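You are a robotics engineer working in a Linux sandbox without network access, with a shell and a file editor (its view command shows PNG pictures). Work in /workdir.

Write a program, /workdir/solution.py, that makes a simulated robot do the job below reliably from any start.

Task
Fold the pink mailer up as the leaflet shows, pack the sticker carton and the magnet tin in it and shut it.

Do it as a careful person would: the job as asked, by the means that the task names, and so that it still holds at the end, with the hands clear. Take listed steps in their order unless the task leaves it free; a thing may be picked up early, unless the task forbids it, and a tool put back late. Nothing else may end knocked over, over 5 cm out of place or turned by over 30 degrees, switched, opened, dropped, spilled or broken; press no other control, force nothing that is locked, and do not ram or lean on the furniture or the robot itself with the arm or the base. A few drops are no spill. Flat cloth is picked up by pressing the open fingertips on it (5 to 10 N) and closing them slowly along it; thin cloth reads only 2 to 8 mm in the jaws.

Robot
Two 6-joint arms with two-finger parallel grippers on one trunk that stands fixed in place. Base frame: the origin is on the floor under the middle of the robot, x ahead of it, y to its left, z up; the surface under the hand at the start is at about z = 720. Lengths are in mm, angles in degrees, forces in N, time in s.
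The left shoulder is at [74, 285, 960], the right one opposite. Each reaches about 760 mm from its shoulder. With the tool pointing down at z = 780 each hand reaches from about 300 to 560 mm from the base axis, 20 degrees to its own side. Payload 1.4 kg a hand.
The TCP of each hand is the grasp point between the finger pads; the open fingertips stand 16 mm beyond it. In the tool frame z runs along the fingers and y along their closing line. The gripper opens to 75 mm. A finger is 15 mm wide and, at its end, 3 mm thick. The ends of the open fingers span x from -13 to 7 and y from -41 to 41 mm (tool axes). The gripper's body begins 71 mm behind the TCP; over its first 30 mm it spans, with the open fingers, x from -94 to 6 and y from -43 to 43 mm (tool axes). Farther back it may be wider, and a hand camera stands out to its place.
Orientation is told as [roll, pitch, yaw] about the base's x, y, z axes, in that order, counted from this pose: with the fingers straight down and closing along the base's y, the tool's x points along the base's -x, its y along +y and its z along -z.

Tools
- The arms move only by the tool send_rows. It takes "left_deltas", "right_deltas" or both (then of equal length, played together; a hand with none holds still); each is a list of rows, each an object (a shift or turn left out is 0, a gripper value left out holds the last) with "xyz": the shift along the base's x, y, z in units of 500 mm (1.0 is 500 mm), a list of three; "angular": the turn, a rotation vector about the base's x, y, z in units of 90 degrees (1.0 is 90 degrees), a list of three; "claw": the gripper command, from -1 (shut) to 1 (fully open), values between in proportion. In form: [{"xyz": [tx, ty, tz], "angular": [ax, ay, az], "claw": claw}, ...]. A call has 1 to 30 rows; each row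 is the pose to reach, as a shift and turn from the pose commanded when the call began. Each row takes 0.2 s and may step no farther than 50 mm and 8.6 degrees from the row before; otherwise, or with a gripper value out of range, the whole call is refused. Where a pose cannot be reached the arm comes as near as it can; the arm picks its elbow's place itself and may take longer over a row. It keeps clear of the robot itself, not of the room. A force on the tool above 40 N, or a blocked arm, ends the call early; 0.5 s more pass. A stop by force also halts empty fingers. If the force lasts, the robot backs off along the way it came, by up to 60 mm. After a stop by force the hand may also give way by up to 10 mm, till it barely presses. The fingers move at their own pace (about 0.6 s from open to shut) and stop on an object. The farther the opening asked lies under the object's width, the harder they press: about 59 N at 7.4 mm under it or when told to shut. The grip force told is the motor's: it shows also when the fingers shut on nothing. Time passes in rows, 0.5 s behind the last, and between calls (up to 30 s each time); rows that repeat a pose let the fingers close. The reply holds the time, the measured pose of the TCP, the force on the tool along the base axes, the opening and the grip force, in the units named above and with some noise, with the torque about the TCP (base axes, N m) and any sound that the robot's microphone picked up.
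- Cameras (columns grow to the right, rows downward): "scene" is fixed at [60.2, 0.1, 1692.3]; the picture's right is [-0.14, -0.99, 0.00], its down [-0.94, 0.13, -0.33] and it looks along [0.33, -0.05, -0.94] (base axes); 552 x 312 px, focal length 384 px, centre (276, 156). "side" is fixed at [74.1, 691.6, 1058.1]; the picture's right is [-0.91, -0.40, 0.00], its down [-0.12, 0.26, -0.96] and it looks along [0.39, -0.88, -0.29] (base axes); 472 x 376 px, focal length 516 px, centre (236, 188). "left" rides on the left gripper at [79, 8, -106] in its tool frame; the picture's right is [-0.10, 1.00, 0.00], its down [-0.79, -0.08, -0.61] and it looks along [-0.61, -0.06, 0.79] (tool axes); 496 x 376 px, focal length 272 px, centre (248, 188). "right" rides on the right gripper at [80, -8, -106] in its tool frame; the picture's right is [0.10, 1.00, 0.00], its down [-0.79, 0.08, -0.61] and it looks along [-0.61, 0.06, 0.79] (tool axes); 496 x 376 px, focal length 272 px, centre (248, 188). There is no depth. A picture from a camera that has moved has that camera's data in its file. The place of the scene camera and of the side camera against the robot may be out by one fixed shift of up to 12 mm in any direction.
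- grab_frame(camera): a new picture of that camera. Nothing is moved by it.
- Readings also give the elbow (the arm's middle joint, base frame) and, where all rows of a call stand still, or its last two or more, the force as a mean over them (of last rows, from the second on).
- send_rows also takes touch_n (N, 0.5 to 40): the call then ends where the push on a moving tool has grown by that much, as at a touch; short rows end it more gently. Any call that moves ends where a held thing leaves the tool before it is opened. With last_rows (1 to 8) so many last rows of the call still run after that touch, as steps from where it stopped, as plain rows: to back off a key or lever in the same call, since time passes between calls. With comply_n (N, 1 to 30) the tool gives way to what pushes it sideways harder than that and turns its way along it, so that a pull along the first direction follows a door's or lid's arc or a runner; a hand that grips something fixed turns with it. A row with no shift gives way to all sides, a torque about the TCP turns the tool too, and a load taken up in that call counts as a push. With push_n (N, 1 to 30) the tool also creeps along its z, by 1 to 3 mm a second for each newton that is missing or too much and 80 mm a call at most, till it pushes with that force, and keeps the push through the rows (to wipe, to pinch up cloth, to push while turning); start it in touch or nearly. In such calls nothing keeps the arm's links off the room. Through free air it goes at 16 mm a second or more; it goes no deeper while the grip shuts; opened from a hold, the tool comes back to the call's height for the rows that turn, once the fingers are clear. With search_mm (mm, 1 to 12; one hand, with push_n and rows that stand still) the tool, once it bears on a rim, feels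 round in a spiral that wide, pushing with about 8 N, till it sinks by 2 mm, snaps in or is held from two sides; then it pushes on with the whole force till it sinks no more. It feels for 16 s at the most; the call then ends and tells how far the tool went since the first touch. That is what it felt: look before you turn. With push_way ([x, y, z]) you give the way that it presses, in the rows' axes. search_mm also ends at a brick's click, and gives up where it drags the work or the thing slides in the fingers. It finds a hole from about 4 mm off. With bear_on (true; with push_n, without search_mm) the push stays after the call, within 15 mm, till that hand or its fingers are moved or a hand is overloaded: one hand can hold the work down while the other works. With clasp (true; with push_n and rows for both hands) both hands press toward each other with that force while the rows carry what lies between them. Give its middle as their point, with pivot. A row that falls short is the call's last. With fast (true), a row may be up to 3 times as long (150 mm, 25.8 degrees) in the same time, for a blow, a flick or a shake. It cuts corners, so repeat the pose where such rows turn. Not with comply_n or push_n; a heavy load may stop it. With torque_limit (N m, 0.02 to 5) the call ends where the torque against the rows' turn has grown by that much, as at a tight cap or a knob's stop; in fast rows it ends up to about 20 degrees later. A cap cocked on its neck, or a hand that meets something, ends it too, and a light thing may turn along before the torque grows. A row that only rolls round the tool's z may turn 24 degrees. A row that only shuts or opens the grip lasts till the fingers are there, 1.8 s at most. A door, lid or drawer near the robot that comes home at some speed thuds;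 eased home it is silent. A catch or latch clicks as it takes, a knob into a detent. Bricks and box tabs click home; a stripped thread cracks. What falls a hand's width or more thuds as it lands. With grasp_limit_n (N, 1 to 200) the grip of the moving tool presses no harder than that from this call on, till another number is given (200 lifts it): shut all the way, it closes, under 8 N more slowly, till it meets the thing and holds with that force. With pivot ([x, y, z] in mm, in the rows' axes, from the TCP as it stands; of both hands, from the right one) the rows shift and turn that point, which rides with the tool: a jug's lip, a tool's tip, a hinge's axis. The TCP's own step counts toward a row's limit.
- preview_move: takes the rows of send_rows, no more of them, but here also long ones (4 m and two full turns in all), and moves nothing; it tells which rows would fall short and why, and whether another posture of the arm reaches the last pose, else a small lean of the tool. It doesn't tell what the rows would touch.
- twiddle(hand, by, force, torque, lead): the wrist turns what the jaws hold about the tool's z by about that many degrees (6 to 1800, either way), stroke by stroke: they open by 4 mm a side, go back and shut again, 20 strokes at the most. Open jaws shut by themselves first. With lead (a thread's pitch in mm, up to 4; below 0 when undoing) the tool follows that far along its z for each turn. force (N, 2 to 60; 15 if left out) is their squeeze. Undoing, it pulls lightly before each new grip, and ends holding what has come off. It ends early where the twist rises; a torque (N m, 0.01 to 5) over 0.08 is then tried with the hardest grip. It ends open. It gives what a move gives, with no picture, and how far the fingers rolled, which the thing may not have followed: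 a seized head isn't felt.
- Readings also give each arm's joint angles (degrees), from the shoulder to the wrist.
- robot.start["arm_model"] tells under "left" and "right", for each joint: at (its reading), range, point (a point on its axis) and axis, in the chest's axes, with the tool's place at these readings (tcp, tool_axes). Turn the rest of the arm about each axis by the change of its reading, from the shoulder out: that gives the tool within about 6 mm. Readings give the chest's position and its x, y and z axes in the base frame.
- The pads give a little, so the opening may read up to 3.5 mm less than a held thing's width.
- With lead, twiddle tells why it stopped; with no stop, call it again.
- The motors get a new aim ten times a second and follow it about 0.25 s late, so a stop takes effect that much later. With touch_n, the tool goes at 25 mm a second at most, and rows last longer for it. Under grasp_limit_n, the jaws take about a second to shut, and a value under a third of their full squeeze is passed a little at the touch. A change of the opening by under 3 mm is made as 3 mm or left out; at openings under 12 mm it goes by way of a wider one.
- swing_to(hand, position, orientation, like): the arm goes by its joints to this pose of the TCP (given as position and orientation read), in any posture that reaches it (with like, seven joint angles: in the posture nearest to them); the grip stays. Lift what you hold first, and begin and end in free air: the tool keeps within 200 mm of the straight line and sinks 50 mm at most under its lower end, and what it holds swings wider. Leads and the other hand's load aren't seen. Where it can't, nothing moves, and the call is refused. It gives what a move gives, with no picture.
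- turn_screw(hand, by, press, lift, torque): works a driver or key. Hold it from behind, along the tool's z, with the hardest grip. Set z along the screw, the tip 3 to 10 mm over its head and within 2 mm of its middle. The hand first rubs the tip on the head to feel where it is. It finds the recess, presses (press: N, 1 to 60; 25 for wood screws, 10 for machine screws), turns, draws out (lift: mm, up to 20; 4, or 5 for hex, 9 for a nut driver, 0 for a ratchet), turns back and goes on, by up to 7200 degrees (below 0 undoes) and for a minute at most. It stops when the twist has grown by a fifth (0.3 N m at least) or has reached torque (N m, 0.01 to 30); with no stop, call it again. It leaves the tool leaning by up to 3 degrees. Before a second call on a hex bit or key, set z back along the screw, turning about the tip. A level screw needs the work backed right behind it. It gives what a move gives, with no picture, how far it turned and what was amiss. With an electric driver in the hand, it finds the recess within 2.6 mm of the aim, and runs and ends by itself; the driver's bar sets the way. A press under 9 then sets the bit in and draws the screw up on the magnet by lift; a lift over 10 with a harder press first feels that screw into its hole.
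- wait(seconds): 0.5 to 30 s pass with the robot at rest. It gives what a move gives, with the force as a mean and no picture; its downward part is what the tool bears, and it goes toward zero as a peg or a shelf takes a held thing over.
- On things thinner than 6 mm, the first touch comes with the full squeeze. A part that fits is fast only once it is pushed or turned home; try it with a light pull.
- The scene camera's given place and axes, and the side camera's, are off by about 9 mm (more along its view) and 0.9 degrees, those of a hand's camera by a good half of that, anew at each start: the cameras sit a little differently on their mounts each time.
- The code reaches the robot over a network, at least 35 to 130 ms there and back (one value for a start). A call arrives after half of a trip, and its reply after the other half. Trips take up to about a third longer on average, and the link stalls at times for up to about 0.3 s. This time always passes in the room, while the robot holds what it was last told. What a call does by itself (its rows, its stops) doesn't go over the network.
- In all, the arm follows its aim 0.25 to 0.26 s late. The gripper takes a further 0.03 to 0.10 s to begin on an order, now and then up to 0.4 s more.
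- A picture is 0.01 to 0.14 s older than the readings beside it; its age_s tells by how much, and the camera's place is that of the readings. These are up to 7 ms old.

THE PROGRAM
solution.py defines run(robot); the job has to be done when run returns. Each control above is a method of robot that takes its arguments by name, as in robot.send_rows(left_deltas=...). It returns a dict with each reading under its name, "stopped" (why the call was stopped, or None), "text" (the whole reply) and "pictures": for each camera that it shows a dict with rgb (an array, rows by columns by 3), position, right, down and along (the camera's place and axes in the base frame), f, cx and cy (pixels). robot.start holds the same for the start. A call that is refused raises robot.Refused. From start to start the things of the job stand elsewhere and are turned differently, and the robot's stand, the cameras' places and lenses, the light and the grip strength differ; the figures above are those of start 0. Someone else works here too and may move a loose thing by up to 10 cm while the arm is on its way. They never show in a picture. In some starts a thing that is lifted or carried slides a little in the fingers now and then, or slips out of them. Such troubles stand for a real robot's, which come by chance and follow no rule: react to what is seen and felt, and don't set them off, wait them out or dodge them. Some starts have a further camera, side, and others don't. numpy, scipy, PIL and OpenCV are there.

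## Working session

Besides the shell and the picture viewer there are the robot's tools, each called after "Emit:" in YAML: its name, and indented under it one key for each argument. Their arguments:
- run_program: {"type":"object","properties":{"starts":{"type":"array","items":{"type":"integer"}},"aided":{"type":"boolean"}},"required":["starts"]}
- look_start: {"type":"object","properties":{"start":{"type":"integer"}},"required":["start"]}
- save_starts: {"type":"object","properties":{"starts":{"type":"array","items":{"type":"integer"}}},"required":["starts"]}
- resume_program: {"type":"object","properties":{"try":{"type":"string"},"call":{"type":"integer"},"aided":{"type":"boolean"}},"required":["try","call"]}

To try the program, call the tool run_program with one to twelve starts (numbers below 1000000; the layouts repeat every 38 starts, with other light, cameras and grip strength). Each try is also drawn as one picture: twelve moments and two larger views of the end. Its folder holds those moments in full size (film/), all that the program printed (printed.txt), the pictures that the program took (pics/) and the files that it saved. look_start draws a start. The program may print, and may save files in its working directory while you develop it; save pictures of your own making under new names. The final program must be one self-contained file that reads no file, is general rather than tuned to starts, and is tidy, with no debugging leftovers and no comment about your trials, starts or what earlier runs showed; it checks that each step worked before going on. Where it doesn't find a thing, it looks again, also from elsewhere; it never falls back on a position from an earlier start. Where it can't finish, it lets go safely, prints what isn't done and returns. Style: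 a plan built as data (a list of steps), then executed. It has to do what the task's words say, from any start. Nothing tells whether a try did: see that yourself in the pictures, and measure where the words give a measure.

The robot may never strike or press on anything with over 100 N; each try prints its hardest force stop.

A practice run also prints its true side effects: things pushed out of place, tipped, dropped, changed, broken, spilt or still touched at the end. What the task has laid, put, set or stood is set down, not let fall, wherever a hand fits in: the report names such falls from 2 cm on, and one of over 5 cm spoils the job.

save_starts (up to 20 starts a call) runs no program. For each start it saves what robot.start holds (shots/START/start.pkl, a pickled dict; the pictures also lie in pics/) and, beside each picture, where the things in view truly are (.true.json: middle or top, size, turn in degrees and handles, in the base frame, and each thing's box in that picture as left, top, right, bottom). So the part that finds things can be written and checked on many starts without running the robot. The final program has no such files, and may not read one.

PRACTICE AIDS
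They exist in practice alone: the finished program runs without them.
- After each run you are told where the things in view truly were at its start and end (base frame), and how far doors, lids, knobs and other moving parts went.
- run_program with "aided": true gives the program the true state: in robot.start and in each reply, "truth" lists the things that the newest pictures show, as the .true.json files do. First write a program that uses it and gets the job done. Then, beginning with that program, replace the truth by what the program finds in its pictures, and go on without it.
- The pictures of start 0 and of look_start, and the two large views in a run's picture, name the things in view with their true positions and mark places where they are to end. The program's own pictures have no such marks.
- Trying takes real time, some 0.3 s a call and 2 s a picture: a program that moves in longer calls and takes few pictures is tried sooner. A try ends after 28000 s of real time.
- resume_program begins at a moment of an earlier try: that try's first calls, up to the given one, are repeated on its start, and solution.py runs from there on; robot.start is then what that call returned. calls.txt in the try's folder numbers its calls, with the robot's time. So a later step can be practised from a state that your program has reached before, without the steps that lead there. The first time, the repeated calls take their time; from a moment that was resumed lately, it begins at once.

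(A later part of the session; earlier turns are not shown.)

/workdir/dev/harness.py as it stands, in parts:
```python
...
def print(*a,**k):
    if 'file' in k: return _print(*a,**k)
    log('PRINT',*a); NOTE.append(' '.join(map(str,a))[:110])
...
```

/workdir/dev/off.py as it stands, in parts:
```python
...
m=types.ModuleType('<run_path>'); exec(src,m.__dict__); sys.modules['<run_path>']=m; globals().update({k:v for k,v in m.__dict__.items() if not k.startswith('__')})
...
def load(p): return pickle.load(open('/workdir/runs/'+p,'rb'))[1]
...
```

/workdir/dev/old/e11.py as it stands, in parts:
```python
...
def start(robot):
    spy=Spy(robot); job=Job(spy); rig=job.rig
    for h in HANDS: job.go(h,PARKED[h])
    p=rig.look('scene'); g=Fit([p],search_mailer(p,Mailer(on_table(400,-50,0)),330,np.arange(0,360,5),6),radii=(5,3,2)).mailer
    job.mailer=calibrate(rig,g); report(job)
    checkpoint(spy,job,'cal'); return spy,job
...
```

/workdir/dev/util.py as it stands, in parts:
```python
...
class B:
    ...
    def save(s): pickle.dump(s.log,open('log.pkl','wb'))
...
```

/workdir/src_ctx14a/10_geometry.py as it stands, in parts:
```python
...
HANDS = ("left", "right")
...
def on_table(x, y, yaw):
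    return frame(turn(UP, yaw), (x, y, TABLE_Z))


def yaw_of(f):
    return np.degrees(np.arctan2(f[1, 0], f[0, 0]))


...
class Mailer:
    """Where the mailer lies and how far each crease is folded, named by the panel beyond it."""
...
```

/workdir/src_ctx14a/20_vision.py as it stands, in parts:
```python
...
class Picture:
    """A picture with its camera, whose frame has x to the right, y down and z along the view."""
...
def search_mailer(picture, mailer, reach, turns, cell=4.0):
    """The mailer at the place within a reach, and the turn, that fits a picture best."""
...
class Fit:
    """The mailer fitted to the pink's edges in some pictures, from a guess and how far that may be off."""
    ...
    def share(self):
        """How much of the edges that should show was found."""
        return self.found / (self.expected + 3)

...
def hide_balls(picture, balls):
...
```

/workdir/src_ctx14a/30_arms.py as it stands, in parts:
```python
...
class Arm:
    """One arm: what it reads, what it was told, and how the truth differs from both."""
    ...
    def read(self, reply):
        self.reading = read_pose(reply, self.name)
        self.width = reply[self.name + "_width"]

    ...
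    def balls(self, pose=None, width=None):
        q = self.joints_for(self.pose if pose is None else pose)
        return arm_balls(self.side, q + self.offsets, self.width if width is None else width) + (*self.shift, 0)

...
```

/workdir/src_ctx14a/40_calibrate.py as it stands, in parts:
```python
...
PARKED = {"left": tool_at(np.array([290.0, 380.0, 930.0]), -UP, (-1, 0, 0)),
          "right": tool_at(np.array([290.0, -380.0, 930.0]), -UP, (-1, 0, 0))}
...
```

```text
truly, at the end (base frame, mm): pink mailer middle [411.0, -9.0, 721.0], turned -115.0 degrees; sticker carton middle [435.0, 7.0, 731.0], turned -23.0 degrees; pink mailer inside top [415.0, -11.0, 723.0], turned -115.0 degrees; magnet tin middle [395.0, -47.0, 731.0], turned 174.0 degrees; pink mailer right wall top middle [373.0, -91.0, 780.0], turned to 93.6 degrees (shut 90.0, open 0.0); pink mailer right outer wall middle [371.0, -94.0, 751.0], turned to 89.5 degrees (shut 90.0, open 0.0); pink mailer right back ear middle [401.0, -104.0, 749.0], turned to 89.5 degrees (shut 90.0, open 0.0); pink mailer right inner wall middle [374.0, -87.0, 751.0], turned to 85.7 degrees (shut 90.0, open 0.0); pink mailer right lid wing middle [377.0, -82.0, 757.0], turned to 92.6 degrees (shut 90.0, open 0.0); pink mailer right front ear middle [344.0, -77.0, 750.0], turned to 89.5 degrees (shut 90.0, open 0.0); pink mailer left front ear middle [420.0, 86.0, 750.0], turned to 89.5 degrees (shut 90.0, open 0.0); pink mailer left wall top middle [449.0, 73.0, 780.0], turned to 93.1 degrees (shut 90.0, open 0.0); pink mailer left outer wall middle [451.0, 76.0, 751.0], turned to 89.5 degrees (shut 90.0, open 0.0); pink mailer left inner wall middle [448.0, 69.0, 751.0], turned to 86.2 degrees (shut 90.0, open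 0.0); pink mailer left lid wing middle [446.0, 64.0, 757.0], turned to 92.8 degrees (shut 90.0, open 0.0); pink mailer lid middle [411.0, -9.0, 778.0], turned to 91.4 degrees (shut 90.0, open 0.0)
truly, parts that move: pink mailer left outer wall turns from 90 (shut) to 0 (open) degrees: -0 at the start, -0 to 90.4 on the way, 89.5 at the end; pink mailer left wall top turns from 90 (shut) to 0 (open) degrees: 0 at the start, 0 to 99.4 on the way, 93.1 at the end; pink mailer left inner wall turns from 90 (shut) to 0 (open) degrees: 0 at the start, 0 to 107.1 on the way, 86.2 at the end; pink mailer left back ear turns from 90 (shut) to 0 (open) degrees: 0 at the start, -51.1 to 162.9 on the way, 89.5 at the end; pink mailer left front ear turns from 90 (shut) to 0 (open) degrees: -0 at the start, -78.7 to 165 on the way, 89.5 at the end; pink mailer back wall turns from 90 (shut) to 0 (open) degrees: -0 at the start, -0 to 153.5 on the way, 91 at the end; pink mailer right wall top turns from 90 (shut) to 0 (open) degrees: 0 at the start, 0 to 99.3 on the way, 93.6 at the end; pink mailer right inner wall turns from 90 (shut) to 0 (open) degrees: 0 at the start, 0 to 106.9 on the way, 85.7 at the end
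The mailer is folded, packed and shut.

start 118: the program ran to its end; ended at 1140 s after 816 calls; force stops 0; side effects: none; picture: runs/079_start118/film.png
truly, at the start (base frame, mm): pink mailer middle [465.0, -100.0, 721.0], turned -89.0 degrees; sticker carton middle [568.0, 277.0, 728.0], turned 136.0 degrees; pink mailer inside top [469.0, -100.0, 723.0], turned -89.0 degrees; magnet tin middle [574.0, -318.0, 728.0], turned 6.0 degrees; pink mailer right inner wall middle [469.0, -288.0, 721.0], turned to 0.0 degrees (shut 90.0, open 0.0); pink mailer right front ear middle [383.0, -217.0, 721.0], turned to -0.0 degrees (shut 90.0, open 0.0); pink mailer right wall top middle [468.0, -256.0, 721.0], turned to 0.0 degrees (shut 90.0, open 0.0); pink mailer right outer wall middle [468.0, -223.0, 721.0], turned to -0.0 degrees (shut 90.0, open 0.0)
truly, at the end (base frame, mm): pink mailer middle [408.0, -13.0, 721.0], turned -115.0 degrees; sticker carton middle [422.0, 6.0, 731.0], turned 155.0 degrees; pink mailer inside top [411.0, -15.0, 723.0], turned -115.0 degrees; magnet tin middle [392.0, -53.0, 731.0], turned 73.0 degrees; pink mailer right wall top middle [370.0, -95.0, 781.0], turned to 88.1 degrees (shut 90.0, open 0.0); pink mailer right outer wall middle [368.0, -98.0, 751.0], turned to 89.5 degrees (shut 90.0, open 0.0); pink mailer right back ear middle [398.0, -108.0, 749.0], turned to 89.5 degrees (shut 90.0, open 0.0); pink mailer right inner wall middle [371.0, -92.0, 752.0], turned to 91.2 degrees (shut 90.0, open 0.0); pink mailer right lid wing middle [374.0, -87.0, 757.0], turned to 92.6 degrees (shut 90.0, open 0.0); pink mailer right front ear middle [341.0, -82.0, 750.0], turned to 89.5 degrees (shut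 90.0, open 0.0); pink mailer left front ear middle [417.0, 82.0, 750.0], turned to 89.5 degrees (shut 90.0, open 0.0); pink mailer left wall top middle [446.0, 68.0, 780.0], turned to 93.1 degrees (shut 90.0, open 0.0); pink mailer left outer wall middle [447.0, 71.0, 751.0], turned to 89.5 degrees (shut 90.0, open 0.0); pink mailer left inner wall middle [444.0, 65.0, 751.0], turned to 86.2 degrees (shut 90.0, open 0.0); pink mailer left lid wing middle [443.0, 61.0, 757.0], turned to 90.4 degrees (shut 90.0, open 0.0); pink mailer left back ear middle [474.0, 55.0, 749.0], turned to 89.5 degrees (shut 90.0, open 0.0)
truly, parts that move: pink mailer right inner wall turns from 90 (shut) to 0 (open) degrees: 0 at the start, 0 to 110.6 on the way, 91.2 at the end; pink mailer right front ear turns from 90 (shut) to 0 (open) degrees: -0 at the start, -78.9 to 172 on the way, 89.5 at the end; pink mailer right wall top turns from 90 (shut) to 0 (open) degrees: 0 at the start, 0 to 98.3 on the way, 88.1 at the end; pink mailer right outer wall turns from 90 (shut) to 0 (open) degrees: -0 at the start, -0 to 90.4 on the way, 89.5 at the end; pink mailer left inner wall turns from 90 (shut) to 0 (open) degrees: 0 at the start, 0 to 110 on the way, 86.2 at the end; pink mailer left wall top turns from 90 (shut) to 0 (open) degrees: 0 at the start, 0 to 98.4 on the way, 93.1 at the end; pink mailer left front ear turns from 90 (shut) to 0 (open) degrees: -0 at the start, -78.9 to 169.1 on the way, 89.5 at the end; pink mailer front wall turns from 90 (shut) to 0 (open) degrees: 0 at the start, 0 to 161.4 on the way, 89.4 at the end
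The mailer is folded, packed and shut.

start 123: the program ran to its end; ended at 1075 s after 741 calls; force stops 0; side effects: none; picture: runs/079_start123/film.png
truly, at the start (base frame, mm): pink mailer middle [396.0, -15.0, 721.0], turned -117.0 degrees; sticker carton middle [353.0, 318.0, 728.0], turned -138.0 degrees; pink mailer inside top [400.0, -17.0, 723.0], turned -117.0 degrees; magnet tin middle [423.0, -267.0, 728.0], turned -35.0 degrees; pink mailer left front ear middle [374.0, 125.0, 721.0], turned to -0.0 degrees (shut 90.0, open 0.0); pink mailer front wall middle [320.0, 24.0, 721.0], turned to 0.0 degrees (shut 90.0, open 0.0); pink mailer left outer wall middle [453.0, 94.0, 721.0], turned to -0.0 degrees (shut 90.0, open 0.0); pink mailer left wall top middle [468.0, 123.0, 721.0], turned to 0.0 degrees (shut 90.0, open 0.0); pink mailer left inner wall middle [483.0, 152.0, 721.0], turned to 0.0 degrees (shut 90.0, open 0.0); pink mailer right front ear middle [268.0, -79.0, 721.0], turned to -0.0 degrees (shut 90.0, open 0.0); pink mailer left back ear middle [524.0, 48.0, 721.0], turned to 0.0 degrees (shut 90.0, open 0.0); pink mailer back wall middle [473.0, -55.0, 721.0], turned to -0.0 degrees (shut 90.0, open 0.0); pink mailer right outer wall middle [340.0, -125.0, 721.0], turned to -0.0 degrees (shut 90.0, open 0.0); pink mailer right wall top middle [325.0, -154.0, 721.0], turned to 0.0 degrees (shut 90.0, open 0.0); pink mailer right back ear middle [419.0, -156.0, 721.0], turned to 0.0 degrees (shut 90.0, open 0.0); pink mailer right inner wall middle [310.0, -183.0, 721.0], turned to 0.0 degrees (shut 90.0, open 0.0)
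truly, at the end (base frame, mm): pink mailer middle [407.0, -12.0, 721.0], turned -115.0 degrees; sticker carton middle [423.0, 7.0, 731.0], turned 156.0 degrees; pink mailer inside top [410.0, -14.0, 723.0], turned -115.0 degrees; magnet tin middle [394.0, -47.0, 731.0], turned 29.0 degrees; pink mailer right wall top middle [368.0, -94.0, 781.0], turned to 89.2 degrees (shut 90.0, open 0.0); pink mailer right outer wall middle [367.0, -97.0, 751.0], turned to 89.5 degrees (shut 90.0, open 0.0); pink mailer right back ear middle [396.0, -107.0, 749.0], turned to 89.5 degrees (shut 90.0, open 0.0); pink mailer right inner wall middle [370.0, -90.0, 752.0], turned to 90.1 degrees (shut 90.0, open 0.0); pink mailer right lid wing middle [372.0, -87.0, 756.0], turned to 90.5 degrees (shut 90.0, open 0.0); pink mailer left front ear middle [417.0, 83.0, 750.0], turned to 89.5 degrees (shut 90.0, open 0.0); pink mailer left wall top middle [445.0, 69.0, 780.0], turned to 92.9 degrees (shut 90.0, open 0.0); pink mailer left outer wall middle [447.0, 72.0, 751.0], turned to 89.5 degrees (shut 90.0, open 0.0); pink mailer left inner wall middle [444.0, 66.0, 751.0], turned to 86.4 degrees (shut 90.0, open 0.0); pink mailer left lid wing middle [442.0, 61.0, 757.0], turned to 91.4 degrees (shut 90.0, open 0.0); pink mailer lid middle [407.0, -13.0, 778.0], turned to 91.5 degrees (shut 90.0, open 0.0); pink mailer left back ear middle [473.0, 56.0, 749.0], turned to 89.5 degrees (shut 90.0, open 0.0)
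truly, parts that move: pink mailer left front ear turns from 90 (shut) to 0 (open) degrees: -0 at the start, -77.8 to 171.5 on the way, 89.5 at the end; pink mailer front wall turns from 90 (shut) to 0 (open) degrees: 0 at the start, 0 to 161.1 on the way, 89.4 at the end; pink mailer left outer wall turns from 90 (shut) to 0 (open) degrees: -0 at the start, -0 to 90.4 on the way, 89.5 at the end; pink mailer left wall top turns from 90 (shut) to 0 (open) degrees: 0 at the start, 0 to 98.3 on the way, 92.9 at the end; pink mailer left inner wall turns from 90 (shut) to 0 (open) degrees: 0 at the start, 0 to 108.9 on the way, 86.4 at the end; pink mailer right front ear turns from 90 (shut) to 0 (open) degrees: -0 at the start, -77.8 to 169.3 on the way, 89.5 at the end; pink mailer left back ear turns from 90 (shut) to 0 (open) degrees: 0 at the start, -78.8 to 160.7 on the way, 89.5 at the end; pink mailer back wall turns from 90 (shut) to 0 (open) degrees: -0 at the start, -0 to 161.3 on the way, 91 at the end
The mailer is folded, packed and shut.

start 127: the program ran to its end; ended at 1058 s after 741 calls; force stops 0; side effects: none; picture: runs/079_start127/film.png
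truly, at the start (base frame, mm): pink mailer middle [293.0, -42.0, 721.0], turned -68.0 degrees; sticker carton middle [366.0, 340.0, 728.0], turned 18.0 degrees; pink mailer inside top [297.0, -41.0, 723.0], turned -68.0 degrees; magnet tin middle [387.0, -345.0, 728.0], turned -61.0 degrees; pink mailer right inner wall middle [364.0, -217.0, 721.0], turned to 0.0 degrees (shut 90.0, open 0.0); pink mailer right wall top middle [352.0, -187.0, 721.0], turned to 0.0 degrees (shut 90.0, open 0.0); pink mailer right outer wall middle [339.0, -156.0, 721.0], turned to -0.0 degrees (shut 90.0, open 0.0); pink mailer right back ear middle [415.0, -117.0, 721.0], turned to 0.0 degrees (shut 90.0, open 0.0); pink mailer right front ear middle [258.0, -180.0, 721.0], turned to -0.0 degrees (shut 90.0, open 0.0); pink mailer left outer wall middle [247.0, 72.0, 721.0], turned to -0.0 degrees (shut 90.0, open 0.0); pink mailer left wall top middle [235.0, 102.0, 721.0], turned to 0.0 degrees (shut 90.0, open 0.0); pink mailer left back ear middle [329.0, 96.0, 721.0], turned to 0.0 degrees (shut 90.0, open 0.0); pink mailer left inner wall middle [223.0, 132.0, 721.0], turned to 0.0 degrees (shut 90.0, open 0.0); pink mailer right lid wing middle [491.0, -74.0, 721.0], turned to 0.0 degrees (shut 90.0, open 0.0); pink mailer left front ear middle [172.0, 33.0, 721.0], turned to -0.0 degrees (shut 90.0, open 0.0); pink mailer back wall middle [373.0, -10.0, 721.0], turned to -0.0 degrees (shut 90.0, open 0.0)
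truly, at the end (base frame, mm): pink mailer middle [408.0, -11.0, 721.0], turned -115.0 degrees; sticker carton middle [426.0, 4.0, 731.0], turned -26.0 degrees; pink mailer inside top [412.0, -13.0, 723.0], turned -115.0 degrees; magnet tin middle [395.0, -50.0, 731.0], turned 2.0 degrees; pink mailer right wall top middle [370.0, -93.0, 781.0], turned to 90.4 degrees (shut 90.0, open 0.0); pink mailer right outer wall middle [369.0, -96.0, 751.0], turned to 89.5 degrees (shut 90.0, open 0.0); pink mailer right back ear middle [398.0, -106.0, 749.0], turned to 89.5 degrees (shut 90.0, open 0.0); pink mailer right inner wall middle [372.0, -89.0, 751.0], turned to 88.9 degrees (shut 90.0, open 0.0); pink mailer right lid wing middle [374.0, -85.0, 756.0], turned to 91.6 degrees (shut 90.0, open 0.0); pink mailer right front ear middle [341.0, -79.0, 750.0], turned to 89.5 degrees (shut 90.0, open 0.0); pink mailer left front ear middle [417.0, 84.0, 750.0], turned to 89.5 degrees (shut 90.0, open 0.0); pink mailer left wall top middle [446.0, 71.0, 780.0], turned to 93.7 degrees (shut 90.0, open 0.0); pink mailer left outer wall middle [448.0, 74.0, 751.0], turned to 89.5 degrees (shut 90.0, open 0.0); pink mailer left inner wall middle [445.0, 67.0, 751.0], turned to 85.6 degrees (shut 90.0, open 0.0); pink mailer left lid wing middle [443.0, 62.0, 757.0], turned to 92.1 degrees (shut 90.0, open 0.0); pink mailer lid middle [409.0, -11.0, 778.0], turned to 91.5 degrees (shut 90.0, open 0.0)
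truly, parts that move: pink mailer right inner wall turns from 90 (shut) to 0 (open) degrees: 0 at the start, 0 to 103.6 on the way, 88.9 at the end; pink mailer right wall top turns from 90 (shut) to 0 (open) degrees: 0 at the start, 0 to 99.1 on the way, 90.4 at the end; pink mailer right outer wall turns from 90 (shut) to 0 (open) degrees: -0 at the start, -0 to 90.4 on the way, 89.5 at the end; pink mailer right back ear turns from 90 (shut) to 0 (open) degrees: 0 at the start, -78.2 to 163.7 on the way, 89.5 at the end; pink mailer right front ear turns from 90 (shut) to 0 (open) degrees: -0 at the start, -78.3 to 167.5 on the way, 89.5 at the end; pink mailer left outer wall turns from 90 (shut) to 0 (open) degrees: -0 at the start, -0 to 90.4 on the way, 89.5 at the end; pink mailer left wall top turns from 90 (shut) to 0 (open) degrees: 0 at the start, 0 to 99.3 on the way, 93.7 at the end; pink mailer left back ear turns from 90 (shut) to 0 (open) degrees: 0 at the start, -78.2 to 160.7 on the way, 89.5 at the end
The mailer is folded, packed and shut.

start 131: the program ran to its end; ended at 1074 s after 715 calls; force stops 0; side effects: none; picture: runs/079_start131/film.png
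truly, at the start (base frame, mm): pink mailer middle [470.0, -65.0, 721.0], turned -115.0 degrees; sticker carton middle [463.0, 219.0, 728.0], turned -125.0 degrees; pink mailer inside top [474.0, -67.0, 723.0], turned -115.0 degrees; magnet tin middle [546.0, -406.0, 728.0], turned 79.0 degrees; pink mailer right inner wall middle [389.0, -235.0, 721.0], turned to 0.0 degrees (shut 90.0, open 0.0)
truly, at the end (base frame, mm): pink mailer middle [404.0, -12.0, 721.0], turned -116.0 degrees; sticker carton middle [420.0, 6.0, 731.0], turned 154.0 degrees; pink mailer inside top [408.0, -14.0, 723.0], turned -116.0 degrees; magnet tin middle [389.0, -51.0, 731.0], turned 143.0 degrees; pink mailer right wall top middle [365.0, -94.0, 781.0], turned to 89.8 degrees (shut 90.0, open 0.0); pink mailer right outer wall middle [364.0, -97.0, 751.0], turned to 89.5 degrees (shut 90.0, open 0.0); pink mailer right back ear middle [394.0, -107.0, 749.0], turned to 89.5 degrees (shut 90.0, open 0.0); pink mailer right inner wall middle [367.0, -90.0, 752.0], turned to 89.5 degrees (shut 90.0, open 0.0); pink mailer right lid wing middle [370.0, -86.0, 757.0], turned to 92.2 degrees (shut 90.0, open 0.0); pink mailer right front ear middle [337.0, -80.0, 750.0], turned to 89.5 degrees (shut 90.0, open 0.0); pink mailer left front ear middle [415.0, 83.0, 750.0], turned to 89.5 degrees (shut 90.0, open 0.0); pink mailer left wall top middle [443.0, 69.0, 780.0], turned to 92.8 degrees (shut 90.0, open 0.0); pink mailer left outer wall middle [445.0, 72.0, 751.0], turned to 89.5 degrees (shut 90.0, open 0.0); pink mailer left inner wall middle [442.0, 66.0, 751.0], turned to 86.5 degrees (shut 90.0, open 0.0); pink mailer left lid wing middle [440.0, 61.0, 757.0], turned to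 92.2 degrees (shut 90.0, open 0.0); pink mailer lid middle [405.0, -13.0, 778.0], turned to 91.5 degrees (shut 90.0, open 0.0)
truly, parts that move: pink mailer right inner wall turns from 90 (shut) to 0 (open) degrees: 0 at the start, 0 to 110.3 on the way, 89.5 at the end; pink mailer left front ear turns from 90 (shut) to 0 (open) degrees: -0 at the start, -76.7 to 172 on the way, 89.5 at the end; pink mailer left inner wall turns from 90 (shut) to 0 (open) degrees: 0 at the start, 0 to 107.7 on the way, 86.5 at the end; pink mailer right wall top turns from 90 (shut) to 0 (open) degrees: 0 at the start, 0 to 98.7 on the way, 89.8 at the end; pink mailer right outer wall turns from 90 (shut) to 0 (open) degrees: -0 at the start, -0 to 90.4 on the way, 89.5 at the end; pink mailer right front ear turns from 90 (shut) to 0 (open) degrees: -0 at the start, -76.7 to 170.4 on the way, 89.5 at the end; pink mailer right back ear turns from 90 (shut) to 0 (open) degrees: 0 at the start, -78.9 to 167.2 on the way, 89.5 at the end; pink mailer right lid wing turns from 90 (shut) to 0 (open) degrees: 0 at the start, -0.3 to 171.4 on the way, 92.2 at the end
The mailer is folded, packed and shut.

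start 134: the program ran to its end; ended at 1078 s after 775 calls; force stops 0; side effects: none; picture: runs/079_start134/film.png
truly, at the start (base frame, mm): pink mailer middle [278.0, -111.0, 721.0], turned -94.0 degrees; sticker carton middle [436.0, 207.0, 728.0], turned -170.0 degrees; pink mailer inside top [282.0, -112.0, 723.0], turned -94.0 degrees; magnet tin middle [373.0, -422.0, 728.0], turned 6.0 degrees; pink mailer left outer wall middle [287.0, 11.0, 721.0], turned to -0.0 degrees (shut 90.0, open 0.0); pink mailer left wall top middle [289.0, 44.0, 721.0], turned to 0.0 degrees (shut 90.0, open 0.0); pink mailer left inner wall middle [292.0, 76.0, 721.0], turned to 0.0 degrees (shut 90.0, open 0.0); pink mailer left front ear middle [202.0, 9.0, 721.0], turned to -0.0 degrees (shut 90.0, open 0.0); pink mailer left back ear middle [371.0, -3.0, 721.0], turned to 0.0 degrees (shut 90.0, open 0.0); pink mailer right outer wall middle [268.0, -234.0, 721.0], turned to -0.0 degrees (shut 90.0, open 0.0); pink mailer right wall top middle [266.0, -267.0, 721.0], turned to 0.0 degrees (shut 90.0, open 0.0); pink mailer right back ear middle [353.0, -232.0, 721.0], turned to 0.0 degrees (shut 90.0, open 0.0); pink mailer front wall middle [192.0, -105.0, 721.0], turned to -0.0 degrees (shut 90.0, open 0.0); pink mailer right inner wall middle [263.0, -299.0, 721.0], turned to 0.0 degrees (shut 90.0, open 0.0); pink mailer back wall middle [364.0, -118.0, 721.0], turned to -0.0 degrees (shut 90.0, open 0.0); pink mailer left lid wing middle [456.0, -21.0, 721.0], turned to 0.0 degrees (shut 90.0, open 0.0)
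truly, at the end (base frame, mm): pink mailer middle [413.0, -8.0, 721.0], turned -116.0 degrees; sticker carton middle [429.0, 7.0, 731.0], turned 154.0 degrees; pink mailer inside top [416.0, -10.0, 723.0], turned -116.0 degrees; magnet tin middle [396.0, -48.0, 731.0], turned 70.0 degrees; pink mailer right wall top middle [373.0, -90.0, 781.0], turned to 89.7 degrees (shut 90.0, open 0.0); pink mailer right outer wall middle [372.0, -93.0, 751.0], turned to 89.5 degrees (shut 90.0, open 0.0); pink mailer right back ear middle [402.0, -103.0, 749.0], turned to 89.5 degrees (shut 90.0, open 0.0); pink mailer right inner wall middle [375.0, -86.0, 752.0], turned to 89.6 degrees (shut 90.0, open 0.0); pink mailer right lid wing middle [378.0, -82.0, 757.0], turned to 92.0 degrees (shut 90.0, open 0.0); pink mailer right front ear middle [345.0, -76.0, 750.0], turned to 89.5 degrees (shut 90.0, open 0.0); pink mailer left front ear middle [423.0, 87.0, 750.0], turned to 89.5 degrees (shut 90.0, open 0.0); pink mailer left wall top middle [452.0, 73.0, 780.0], turned to 93.0 degrees (shut 90.0, open 0.0); pink mailer left outer wall middle [453.0, 76.0, 751.0], turned to 89.5 degrees (shut 90.0, open 0.0); pink mailer left inner wall middle [450.0, 70.0, 751.0], turned to 86.3 degrees (shut 90.0, open 0.0); pink mailer left lid wing middle [448.0, 65.0, 757.0], turned to 90.8 degrees (shut 90.0, open 0.0); pink mailer front wall middle [361.0, 16.0, 751.0], turned to 89.4 degrees (shut 90.0, open 0.0)
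truly, parts that move: pink mailer left outer wall turns from 90 (shut) to 0 (open) degrees: -0 at the start, -0 to 90.4 on the way, 89.5 at the end; pink mailer left wall top turns from 90 (shut) to 0 (open) degrees: 0 at the start, 0 to 99.1 on the way, 93 at the end; pink mailer left inner wall turns from 90 (shut) to 0 (open) degrees: 0 at the start, -0.1 to 109 on the way, 86.3 at the end; pink mailer left front ear turns from 90 (shut) to 0 (open) degrees: -0 at the start, -76.9 to 170.3 on the way, 89.5 at the end; pink mailer left back ear turns from 90 (shut) to 0 (open) degrees: 0 at the start, -78.4 to 162 on the way, 89.5 at the end; pink mailer right outer wall turns from 90 (shut) to 0 (open) degrees: -0 at the start, -0 to 90.4 on the way, 89.5 at the end; pink mailer right wall top turns from 90 (shut) to 0 (open) degrees: 0 at the start, -0.1 to 98.2 on the way, 89.7 at the end; pink mailer right back ear turns from 90 (shut) to 0 (open) degrees: 0 at the start, -78.4 to 169.8 on the way, 89.5 at the end
The mailer is folded, packed and shut.

start 135: the program ran to its end; ended at 1352 s after 936 calls; force stops 0; side effects: none; picture: runs/079_start135/film.png
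truly, at the start (base frame, mm): pink mailer middle [448.0, -194.0, 721.0], turned -107.0 degrees; sticker carton middle [498.0, 158.0, 728.0], turned -119.0 degrees; pink mailer inside top [452.0, -195.0, 723.0], turned -107.0 degrees; magnet tin middle [496.0, -414.0, 728.0], turned -85.0 degrees; pink mailer left front ear middle [401.0, -59.0, 721.0], turned to -0.0 degrees (shut 90.0, open 0.0); pink mailer front wall middle [366.0, -168.0, 721.0], turned to 0.0 degrees (shut 90.0, open 0.0); pink mailer left inner wall middle [504.0, -14.0, 721.0], turned to 0.0 degrees (shut 90.0, open 0.0); pink mailer left wall top middle [494.0, -45.0, 721.0], turned to 0.0 degrees (shut 90.0, open 0.0); pink mailer left outer wall middle [485.0, -76.0, 721.0], turned to -0.0 degrees (shut 90.0, open 0.0); pink mailer right inner wall middle [393.0, -374.0, 721.0], turned to 0.0 degrees (shut 90.0, open 0.0); pink mailer right wall top middle [402.0, -343.0, 721.0], turned to 0.0 degrees (shut 90.0, open 0.0); pink mailer right front ear middle [333.0, -278.0, 721.0], turned to -0.0 degrees (shut 90.0, open 0.0); pink mailer left back ear middle [563.0, -109.0, 721.0], turned to 0.0 degrees (shut 90.0, open 0.0); pink mailer right outer wall middle [412.0, -311.0, 721.0], turned to -0.0 degrees (shut 90.0, open 0.0); pink mailer back wall middle [530.0, -219.0, 721.0], turned to -0.0 degrees (shut 90.0, open 0.0); pink mailer right back ear middle [495.0, -329.0, 721.0], turned to 0.0 degrees (shut 90.0, open 0.0)
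truly, at the end (base frame, mm): pink mailer middle [407.0, -11.0, 721.0], turned -115.0 degrees; sticker carton middle [422.0, 9.0, 731.0], turned 156.0 degrees; pink mailer inside top [411.0, -13.0, 723.0], turned -115.0 degrees; magnet tin middle [391.0, -50.0, 731.0], turned -21.0 degrees; pink mailer right wall top middle [370.0, -93.0, 780.0], turned to 90.6 degrees (shut 90.0, open 0.0); pink mailer right outer wall middle [369.0, -96.0, 751.0], turned to 89.5 degrees (shut 90.0, open 0.0); pink mailer right back ear middle [398.0, -106.0, 749.0], turned to 89.5 degrees (shut 90.0, open 0.0); pink mailer right inner wall middle [372.0, -90.0, 751.0], turned to 88.7 degrees (shut 90.0, open 0.0); pink mailer right lid wing middle [374.0, -85.0, 756.0], turned to 91.0 degrees (shut 90.0, open 0.0); pink mailer right front ear middle [341.0, -80.0, 750.0], turned to 89.5 degrees (shut 90.0, open 0.0); pink mailer left front ear middle [416.0, 84.0, 750.0], turned to 89.5 degrees (shut 90.0, open 0.0); pink mailer left wall top middle [445.0, 71.0, 780.0], turned to 93.2 degrees (shut 90.0, open 0.0); pink mailer left outer wall middle [446.0, 74.0, 751.0], turned to 89.5 degrees (shut 90.0, open 0.0); pink mailer left inner wall middle [443.0, 68.0, 751.0], turned to 86.1 degrees (shut 90.0, open 0.0); pink mailer left lid wing middle [442.0, 63.0, 757.0], turned to 90.0 degrees (shut 90.0, open 0.0); pink mailer lid middle [408.0, -11.0, 778.0], turned to 91.2 degrees (shut 90.0, open 0.0)
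truly, parts that move: pink mailer left front ear turns from 90 (shut) to 0 (open) degrees: -0 at the start, -75.8 to 172 on the way, 89.5 at the end; pink mailer front wall turns from 90 (shut) to 0 (open) degrees: 0 at the start, 0 to 160.5 on the way, 89.2 at the end; pink mailer left inner wall turns from 90 (shut) to 0 (open) degrees: 0 at the start, 0 to 109.2 on the way, 86.1 at the end; pink mailer left wall top turns from 90 (shut) to 0 (open) degrees: 0 at the start, 0 to 99.3 on the way, 93.2 at the end; pink mailer left outer wall turns from 90 (shut) to 0 (open) degrees: -0 at the start, -0 to 90.4 on the way, 89.5 at the end; pink mailer right inner wall turns from 90 (shut) to 0 (open) degrees: 0 at the start, 0 to 106.8 on the way, 88.7 at the end; pink mailer right wall top turns from 90 (shut) to 0 (open) degrees: 0 at the start, 0 to 98.7 on the way, 90.6 at the end; pink mailer right front ear turns from 90 (shut) to 0 (open) degrees: -0 at the start, -75.8 to 169.8 on the way, 89.5 at the end
Trying to find the blank and the leaflet: the blank was moved
Trying to find the blank and the leaflet: the blank was moved
Trying to find the blank and the leaflet: the blank was moved
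Trying to pack the carton: the carton has been moved
The mailer is folded, packed and shut.
```

```bash
cd /workdir; cp solution.py final_079.py; ls runs/079_start112 runs/079_start112/film; ls runs/079_start112/pics | tail -30; tail -120 runs/079_start112/calls.txt | cut -c1-150 | head -75
```

```text
runs/079_start112:
calls.txt
film
film.png
pics
printed.txt
solution.py

runs/079_start112/film:
00_0s.png
01_47s.png
02_126s.png
03_231s.png
04_400s.png
05_491s.png
06_639s.png
07_785s.png
08_842s.png
09_894s.png
10_1022s.png
11_1116s.png
643_scene.json
643_scene.png
646_right.json
646_right.png
652_right.json
652_right.png
664_scene.json
664_scene.png
665_left.json
665_left.png
666_right.json
666_right.png
669_right.json
669_right.png
682_scene.json
682_scene.png
683_left.json
683_left.png
684_right.json
684_right.png
690_scene.json
690_scene.png
691_right.json
691_right.png
730_scene.json
730_scene.png
731_left.json
731_left.png
732_right.json
732_right.png
640 957.2 s send_rows
641 959.2 s send_rows
642 959.3 s grab_frame
643 959.4 s grab_frame
644 959.5 s grab_frame
645 962.4 s send_rows
646 963.6 s send_rows
647 964.4 s send_rows
648 969.6 s send_rows
649 970.7 s send_rows
650 970.8 s grab_frame
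651 970.9 s grab_frame
652 974.8 s send_rows
653 976.4 s send_rows
654 977.2 s send_rows
655 978.0 s send_rows
656 978.9 s send_rows
657 980.9 s send_rows
658 982.7 s send_rows
659 984.1 s send_rows
660 985.5 s send_rows
661 986.7 s send_rows
662 988.3 s send_rows
663 989.3 s send_rows
664 990.1 s send_rows
665 990.9 s send_rows
666 992.5 s send_rows
667 993.3 s send_rows
668 994.1 s send_rows
669 995.7 s send_rows
670 996.5 s send_rows
671 997.3 s send_rows
672 998.7 s send_rows
673 999.5 s send_rows
674 1000.5 s send_rows
675 1003.6 s send_rows
676 1006.6 s send_rows
677 1007.4 s send_rows
678 1008.7 s send_rows
679 1010.2 s send_rows
680 1012.1 s send_rows
681 1013.7 s send_rows
682 1017.5 s send_rows
683 1019.2 s send_rows
684 1022.2 s send_rows
685 1023.0 s swing_to
686 1023.8 s swing_to
687 1024.6 s send_rows
688 1025.4 s send_rows
689 1025.5 s grab_frame
690 1025.6 s grab_frame
691 1025.7 s grab_frame
692 1027.8 s send_rows
693 1029.2 s send_rows
694 1030.0 s send_rows
695 1031.4 s send_rows
696 1033.0 s send_rows
697 1035.3 s send_rows
698 1037.3 s send_rows
699 1039.9 s send_rows
700 1041.8 s send_rows
701 1042.6 s swing_to
702 1043.4 s swing_to
703 1044.2 s send_rows
704 1045.0 s swing_to
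705 1045.8 s swing_to
706 1046.6 s send_rows
707 1048.1 s send_rows
708 1048.9 s send_rows
709 1050.1 s send_rows
710 1051.7 s send_rows
711 1054.1 s send_rows
712 1055.9 s send_rows
713 1058.5 s send_rows
714 1060.4 s send_rows
```

View /workdir/runs/079_start112/film.png

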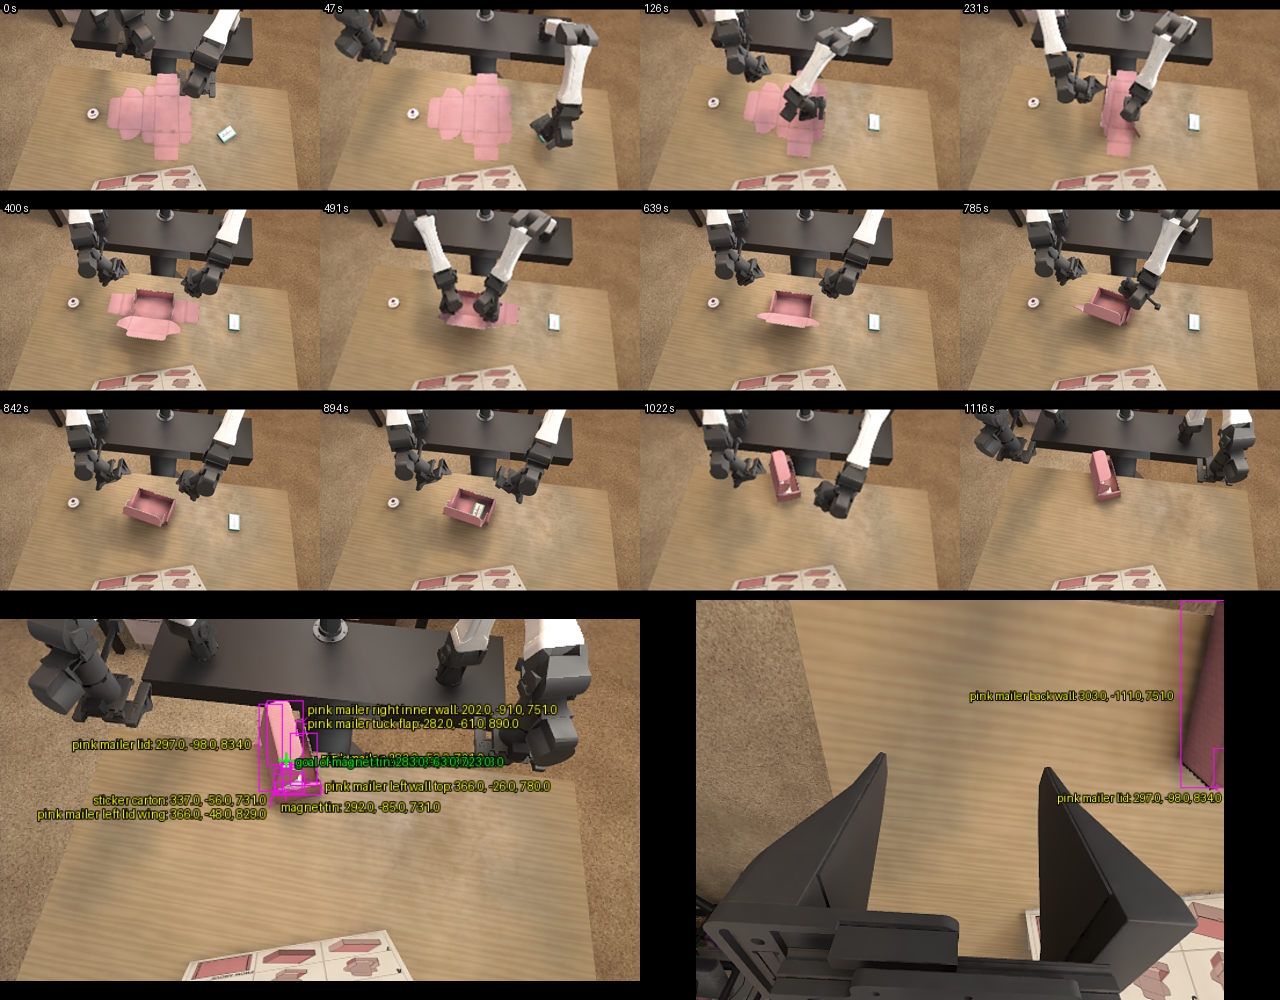

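```bash
cd /workdir; ls runs/079_start112/pics | grep png | tail -22 | tr '\n' ' '; sed -n 600,692p runs/079_start112/calls.txt | awk '{printf "%s %s %s; ",$1,$2,substr($4,1,4)}'; python3 - <<'E'
from PIL import Image, ImageDraw
import glob
fs=sorted(glob.glob('/workdir/runs/079_start112/pics/*.png'))[-19:-3]
W=Image.new('RGB',(4*420,4*300))
for i,f in enumerate(fs):
    im=Image.open(f).convert('RGB'); im.thumbnail((420,300)); ImageDraw.Draw(im).text((3,3),f.split('/')[-1],fill='yellow'); W.paste(im,(i%4*420,i//4*300))
W.save('/tmp/m.png')
E
```

```text
631_scene.png 632_left.png 633_right.png 636_left.png 640_scene.png 641_left.png 642_right.png 643_scene.png 646_right.png 652_right.png 664_scene.png 665_left.png 666_right.png 669_right.png 682_scene.png 683_left.png 684_right.png 690_scene.png 691_right.png 730_scene.png 731_left.png 732_right.png 600 892.8 grab; 601 892.9 grab; 602 893.0 grab; 603 893.5 grab; 604 895.9 send; 605 898.1 send; 606 898.2 grab; 607 899.3 send; 608 900.5 send; 609 901.3 send; 610 902.1 send; 611 902.9 send; 612 903.0 grab; 613 904.5 send; 614 907.7 send; 615 909.5 send; 616 914.5 send; 617 915.3 send; 618 917.7 send; 619 919.1 send; 620 920.5 send; 621 922.1 send; 622 924.3 send; 623 927.6 send; 624 927.7 grab; 625 927.8 grab; 626 927.9 grab; 627 930.5 send; 628 934.8 send; 629 934.8 grab; 630 939.5 send; 631 942.9 send; 632 944.3 send; 633 945.1 send; 634 946.7 send; 635 948.9 send; 636 949.7 send; 637 950.5 send; 638 952.0 send; 639 953.5 send; 640 957.2 send; 641 959.2 send; 642 959.3 grab; 643 959.4 grab; 644 959.5 grab; 645 962.4 send; 646 963.6 send; 647 964.4 send; 648 969.6 send; 649 970.7 send; 650 970.8 grab; 651 970.9 grab; 652 974.8 send; 653 976.4 send; 654 977.2 send; 655 978.0 send; 656 978.9 send; 657 980.9 send; 658 982.7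 send; 659 984.1 send; 660 985.5 send; 661 986.7 send; 662 988.3 send; 663 989.3 send; 664 990.1 send; 665 990.9 send; 666 992.5 send; 667 993.3 send; 668 994.1 send; 669 995.7 send; 670 996.5 send; 671 997.3 send; 672 998.7 send; 673 999.5 send; 674 1000.5 send; 675 1003.6 send; 676 1006.6 send; 677 1007.4 send; 678 1008.7 send; 679 1010.2 send; 680 1012.1 send; 681 1013.7 send; 682 1017.5 send; 683 1019.2 send; 684 1022.2 send; 685 1023.0 swin; 686 1023.8 swin; 687 1024.6 send; 688 1025.4 send; 689 1025.5 grab; 690 1025.6 grab; 691 1025.7 grab; 692 1027.8 send; 
```

View /tmp/m.png

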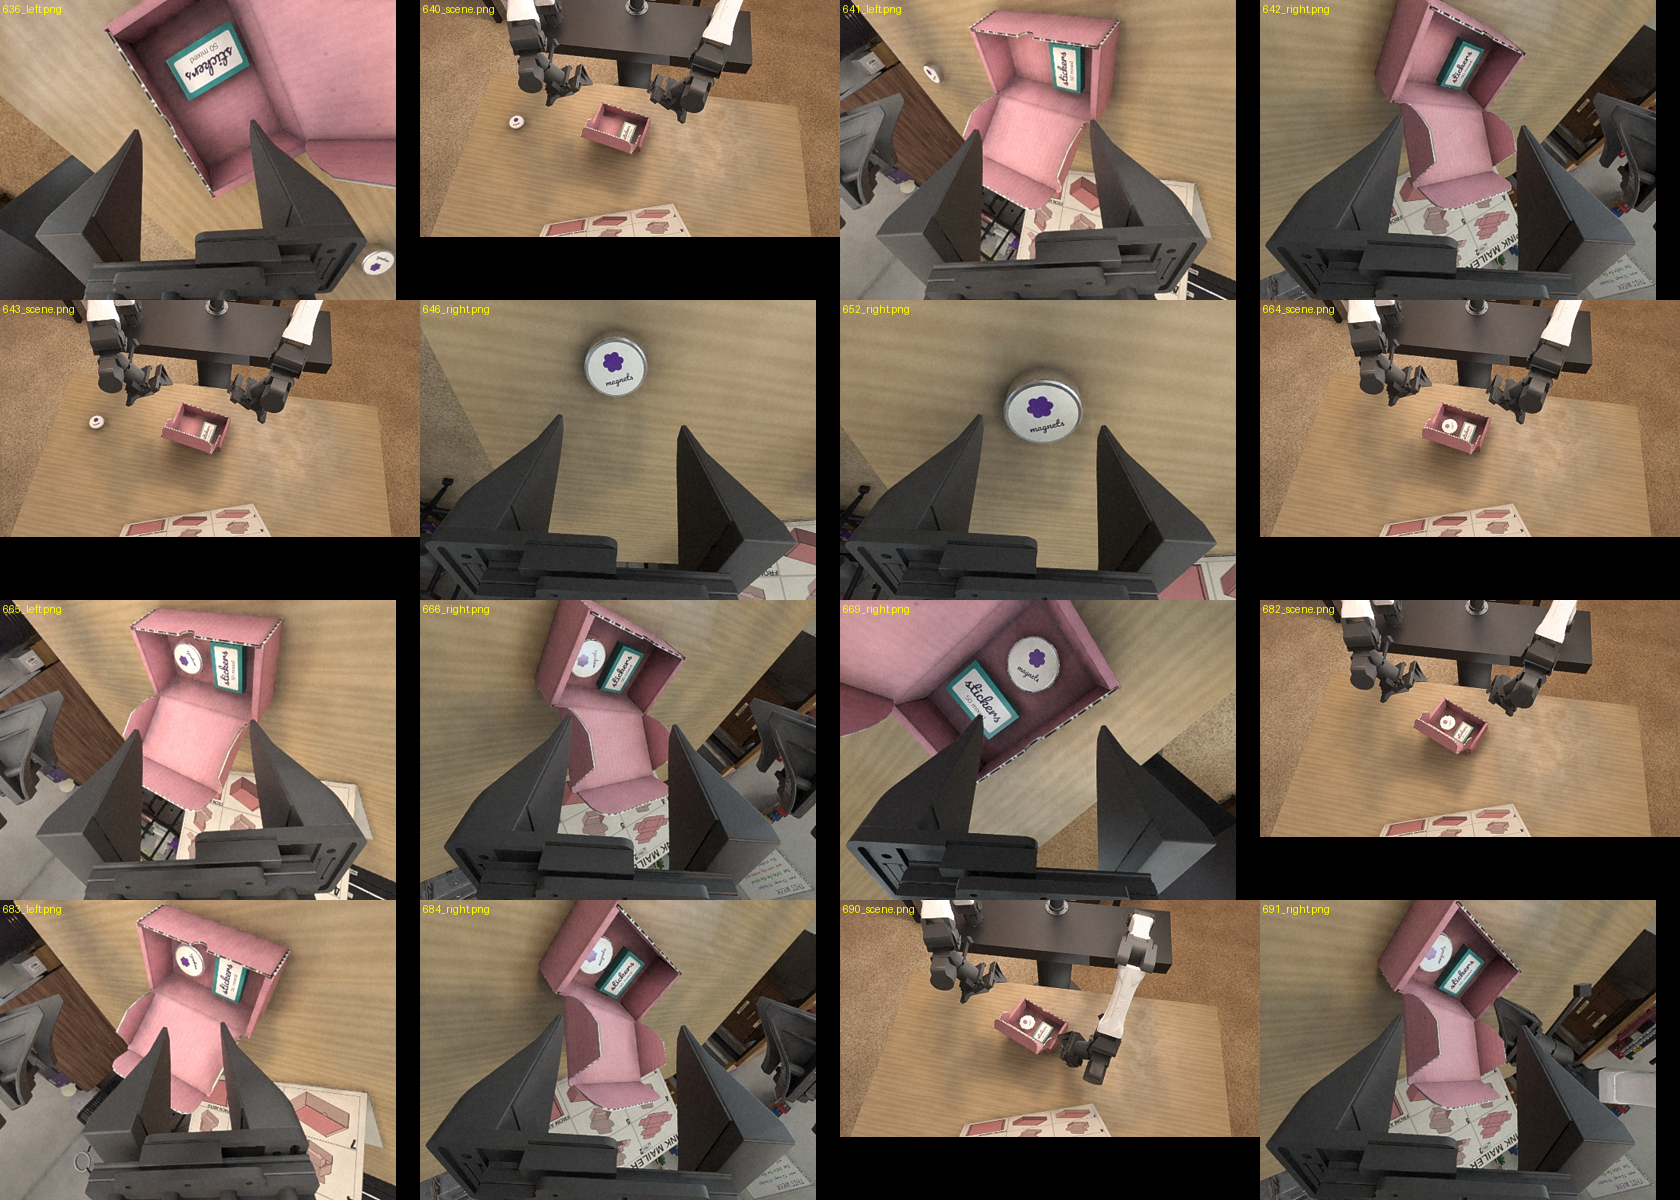

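```bash
cd /workdir
ls runs/079_start135/pics | grep scene.png | head -12 | tr '\n' ' '; cat runs/079_start135/pics/$(ls runs/079_start135/pics | grep scene.json | head -1); cat > /tmp/c1.py <<'E'
exec(open('/workdir/dev/off.py').read())
import json
from PIL import Image
run=sys.argv[1]; start=pickle.load(open('/workdir/shots/21/start.pkl','rb')); arms={h:Arm(h,start) for h in HANDS}
for f in sorted(glob.glob(f'/workdir/runs/{run}/pics/*_scene.png'))[:10]:
    d=json.load(open(f[:-3]+'json')); d['rgb']=np.array(Image.open(f).convert('RGB')); p=Picture(d)
    for h,a in arms.items(): hide_balls(p,a.balls(PARKED[h],75))
    g=search_mailer(p, Mailer(on_table(400, -50, 0)), 360, np.arange(0, 360, 5), 6)
    fit=Fit([p],g,radii=(5,3,2)); m=fit.mailer; fit2=Fit([p],m,radii=(5,3,2))
    print(f[-14:],g.place[:2,3],round(yaw_of(g.place),1),'->',m.place[:2,3],round(yaw_of(m.place),1),round(fit.share(),2),fit.found,'->',fit2.mailer.place[:2,3],round(yaw_of(fit2.mailer.place),1),round(fit2.share(),2))
E
python3 /tmp/c1.py 079_start135
```

```text
000_scene.png 003_scene.png 031_scene.png 039_scene.png 067_scene.png 075_scene.png 103_scene.png 110_scene.png 137_scene.png 138_scene.png 139_scene.png 140_scene.png {"position": [326.2, -479.4, 1735.0], "right": [0.9133, -0.4074, 0.0], "down": [-0.3762, -0.8434, -0.3837], "along": [0.1563, 0.3504, -0.9235], "f": 345.3, "cx": 276.0, "cy": 156.0, "age_s": 0.029}/000_scene.png [ 466. -194.] -105.0 -> [ 454.7 -183.1] -106.8 0.94 350 -> [ 453.3 -182.3] -106.7 0.95
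/003_scene.png [ 466. -194.] -105.0 -> [ 455.6 -184.3] -106.8 0.84 313 -> [ 453.9 -183. ] -106.7 0.86
/031_scene.png [ 466. -194.] -105.0 -> [ 458.5 -185.7] -106.8 0.83 309 -> [ 457.  -184.6] -106.7 0.82
/039_scene.png [ 466. -194.] -105.0 -> [ 457.6 -184.9] -106.8 0.84 311 -> [ 455.8 -183.7] -106.7 0.84
/067_scene.png [ 466. -194.] -105.0 -> [ 456.6 -184.8] -106.8 0.83 308 -> [ 454.6 -183.4] -106.7 0.84
/075_scene.png [ 466. -194.] -105.0 -> [ 455.9 -184.4] -106.7 0.84 312 -> [ 454.7 -183.4] -106.7 0.83
/103_scene.png [ 466. -194.] -105.0 -> [ 458.2 -185.6] -106.8 0.82 306 -> [ 456.5 -184.4] -106.8 0.84
/110_scene.png [ 466. -194.] -105.0 -> [ 457.  -184.9] -106.8 0.82 305 -> [ 454.7 -183.4] -106.7 0.84
/137_scene.png [ 466. -194.] -105.0 -> [ 458.4 -185.8] -106.8 0.83 307 -> [ 456.3 -184.4] -106.8 0.84
/138_scene.png [ 466. -194.] -105.0 -> [ 457.8 -185.5] -106.8 0.82 306 -> [ 455.6 -184.2] -106.8 0.83
```

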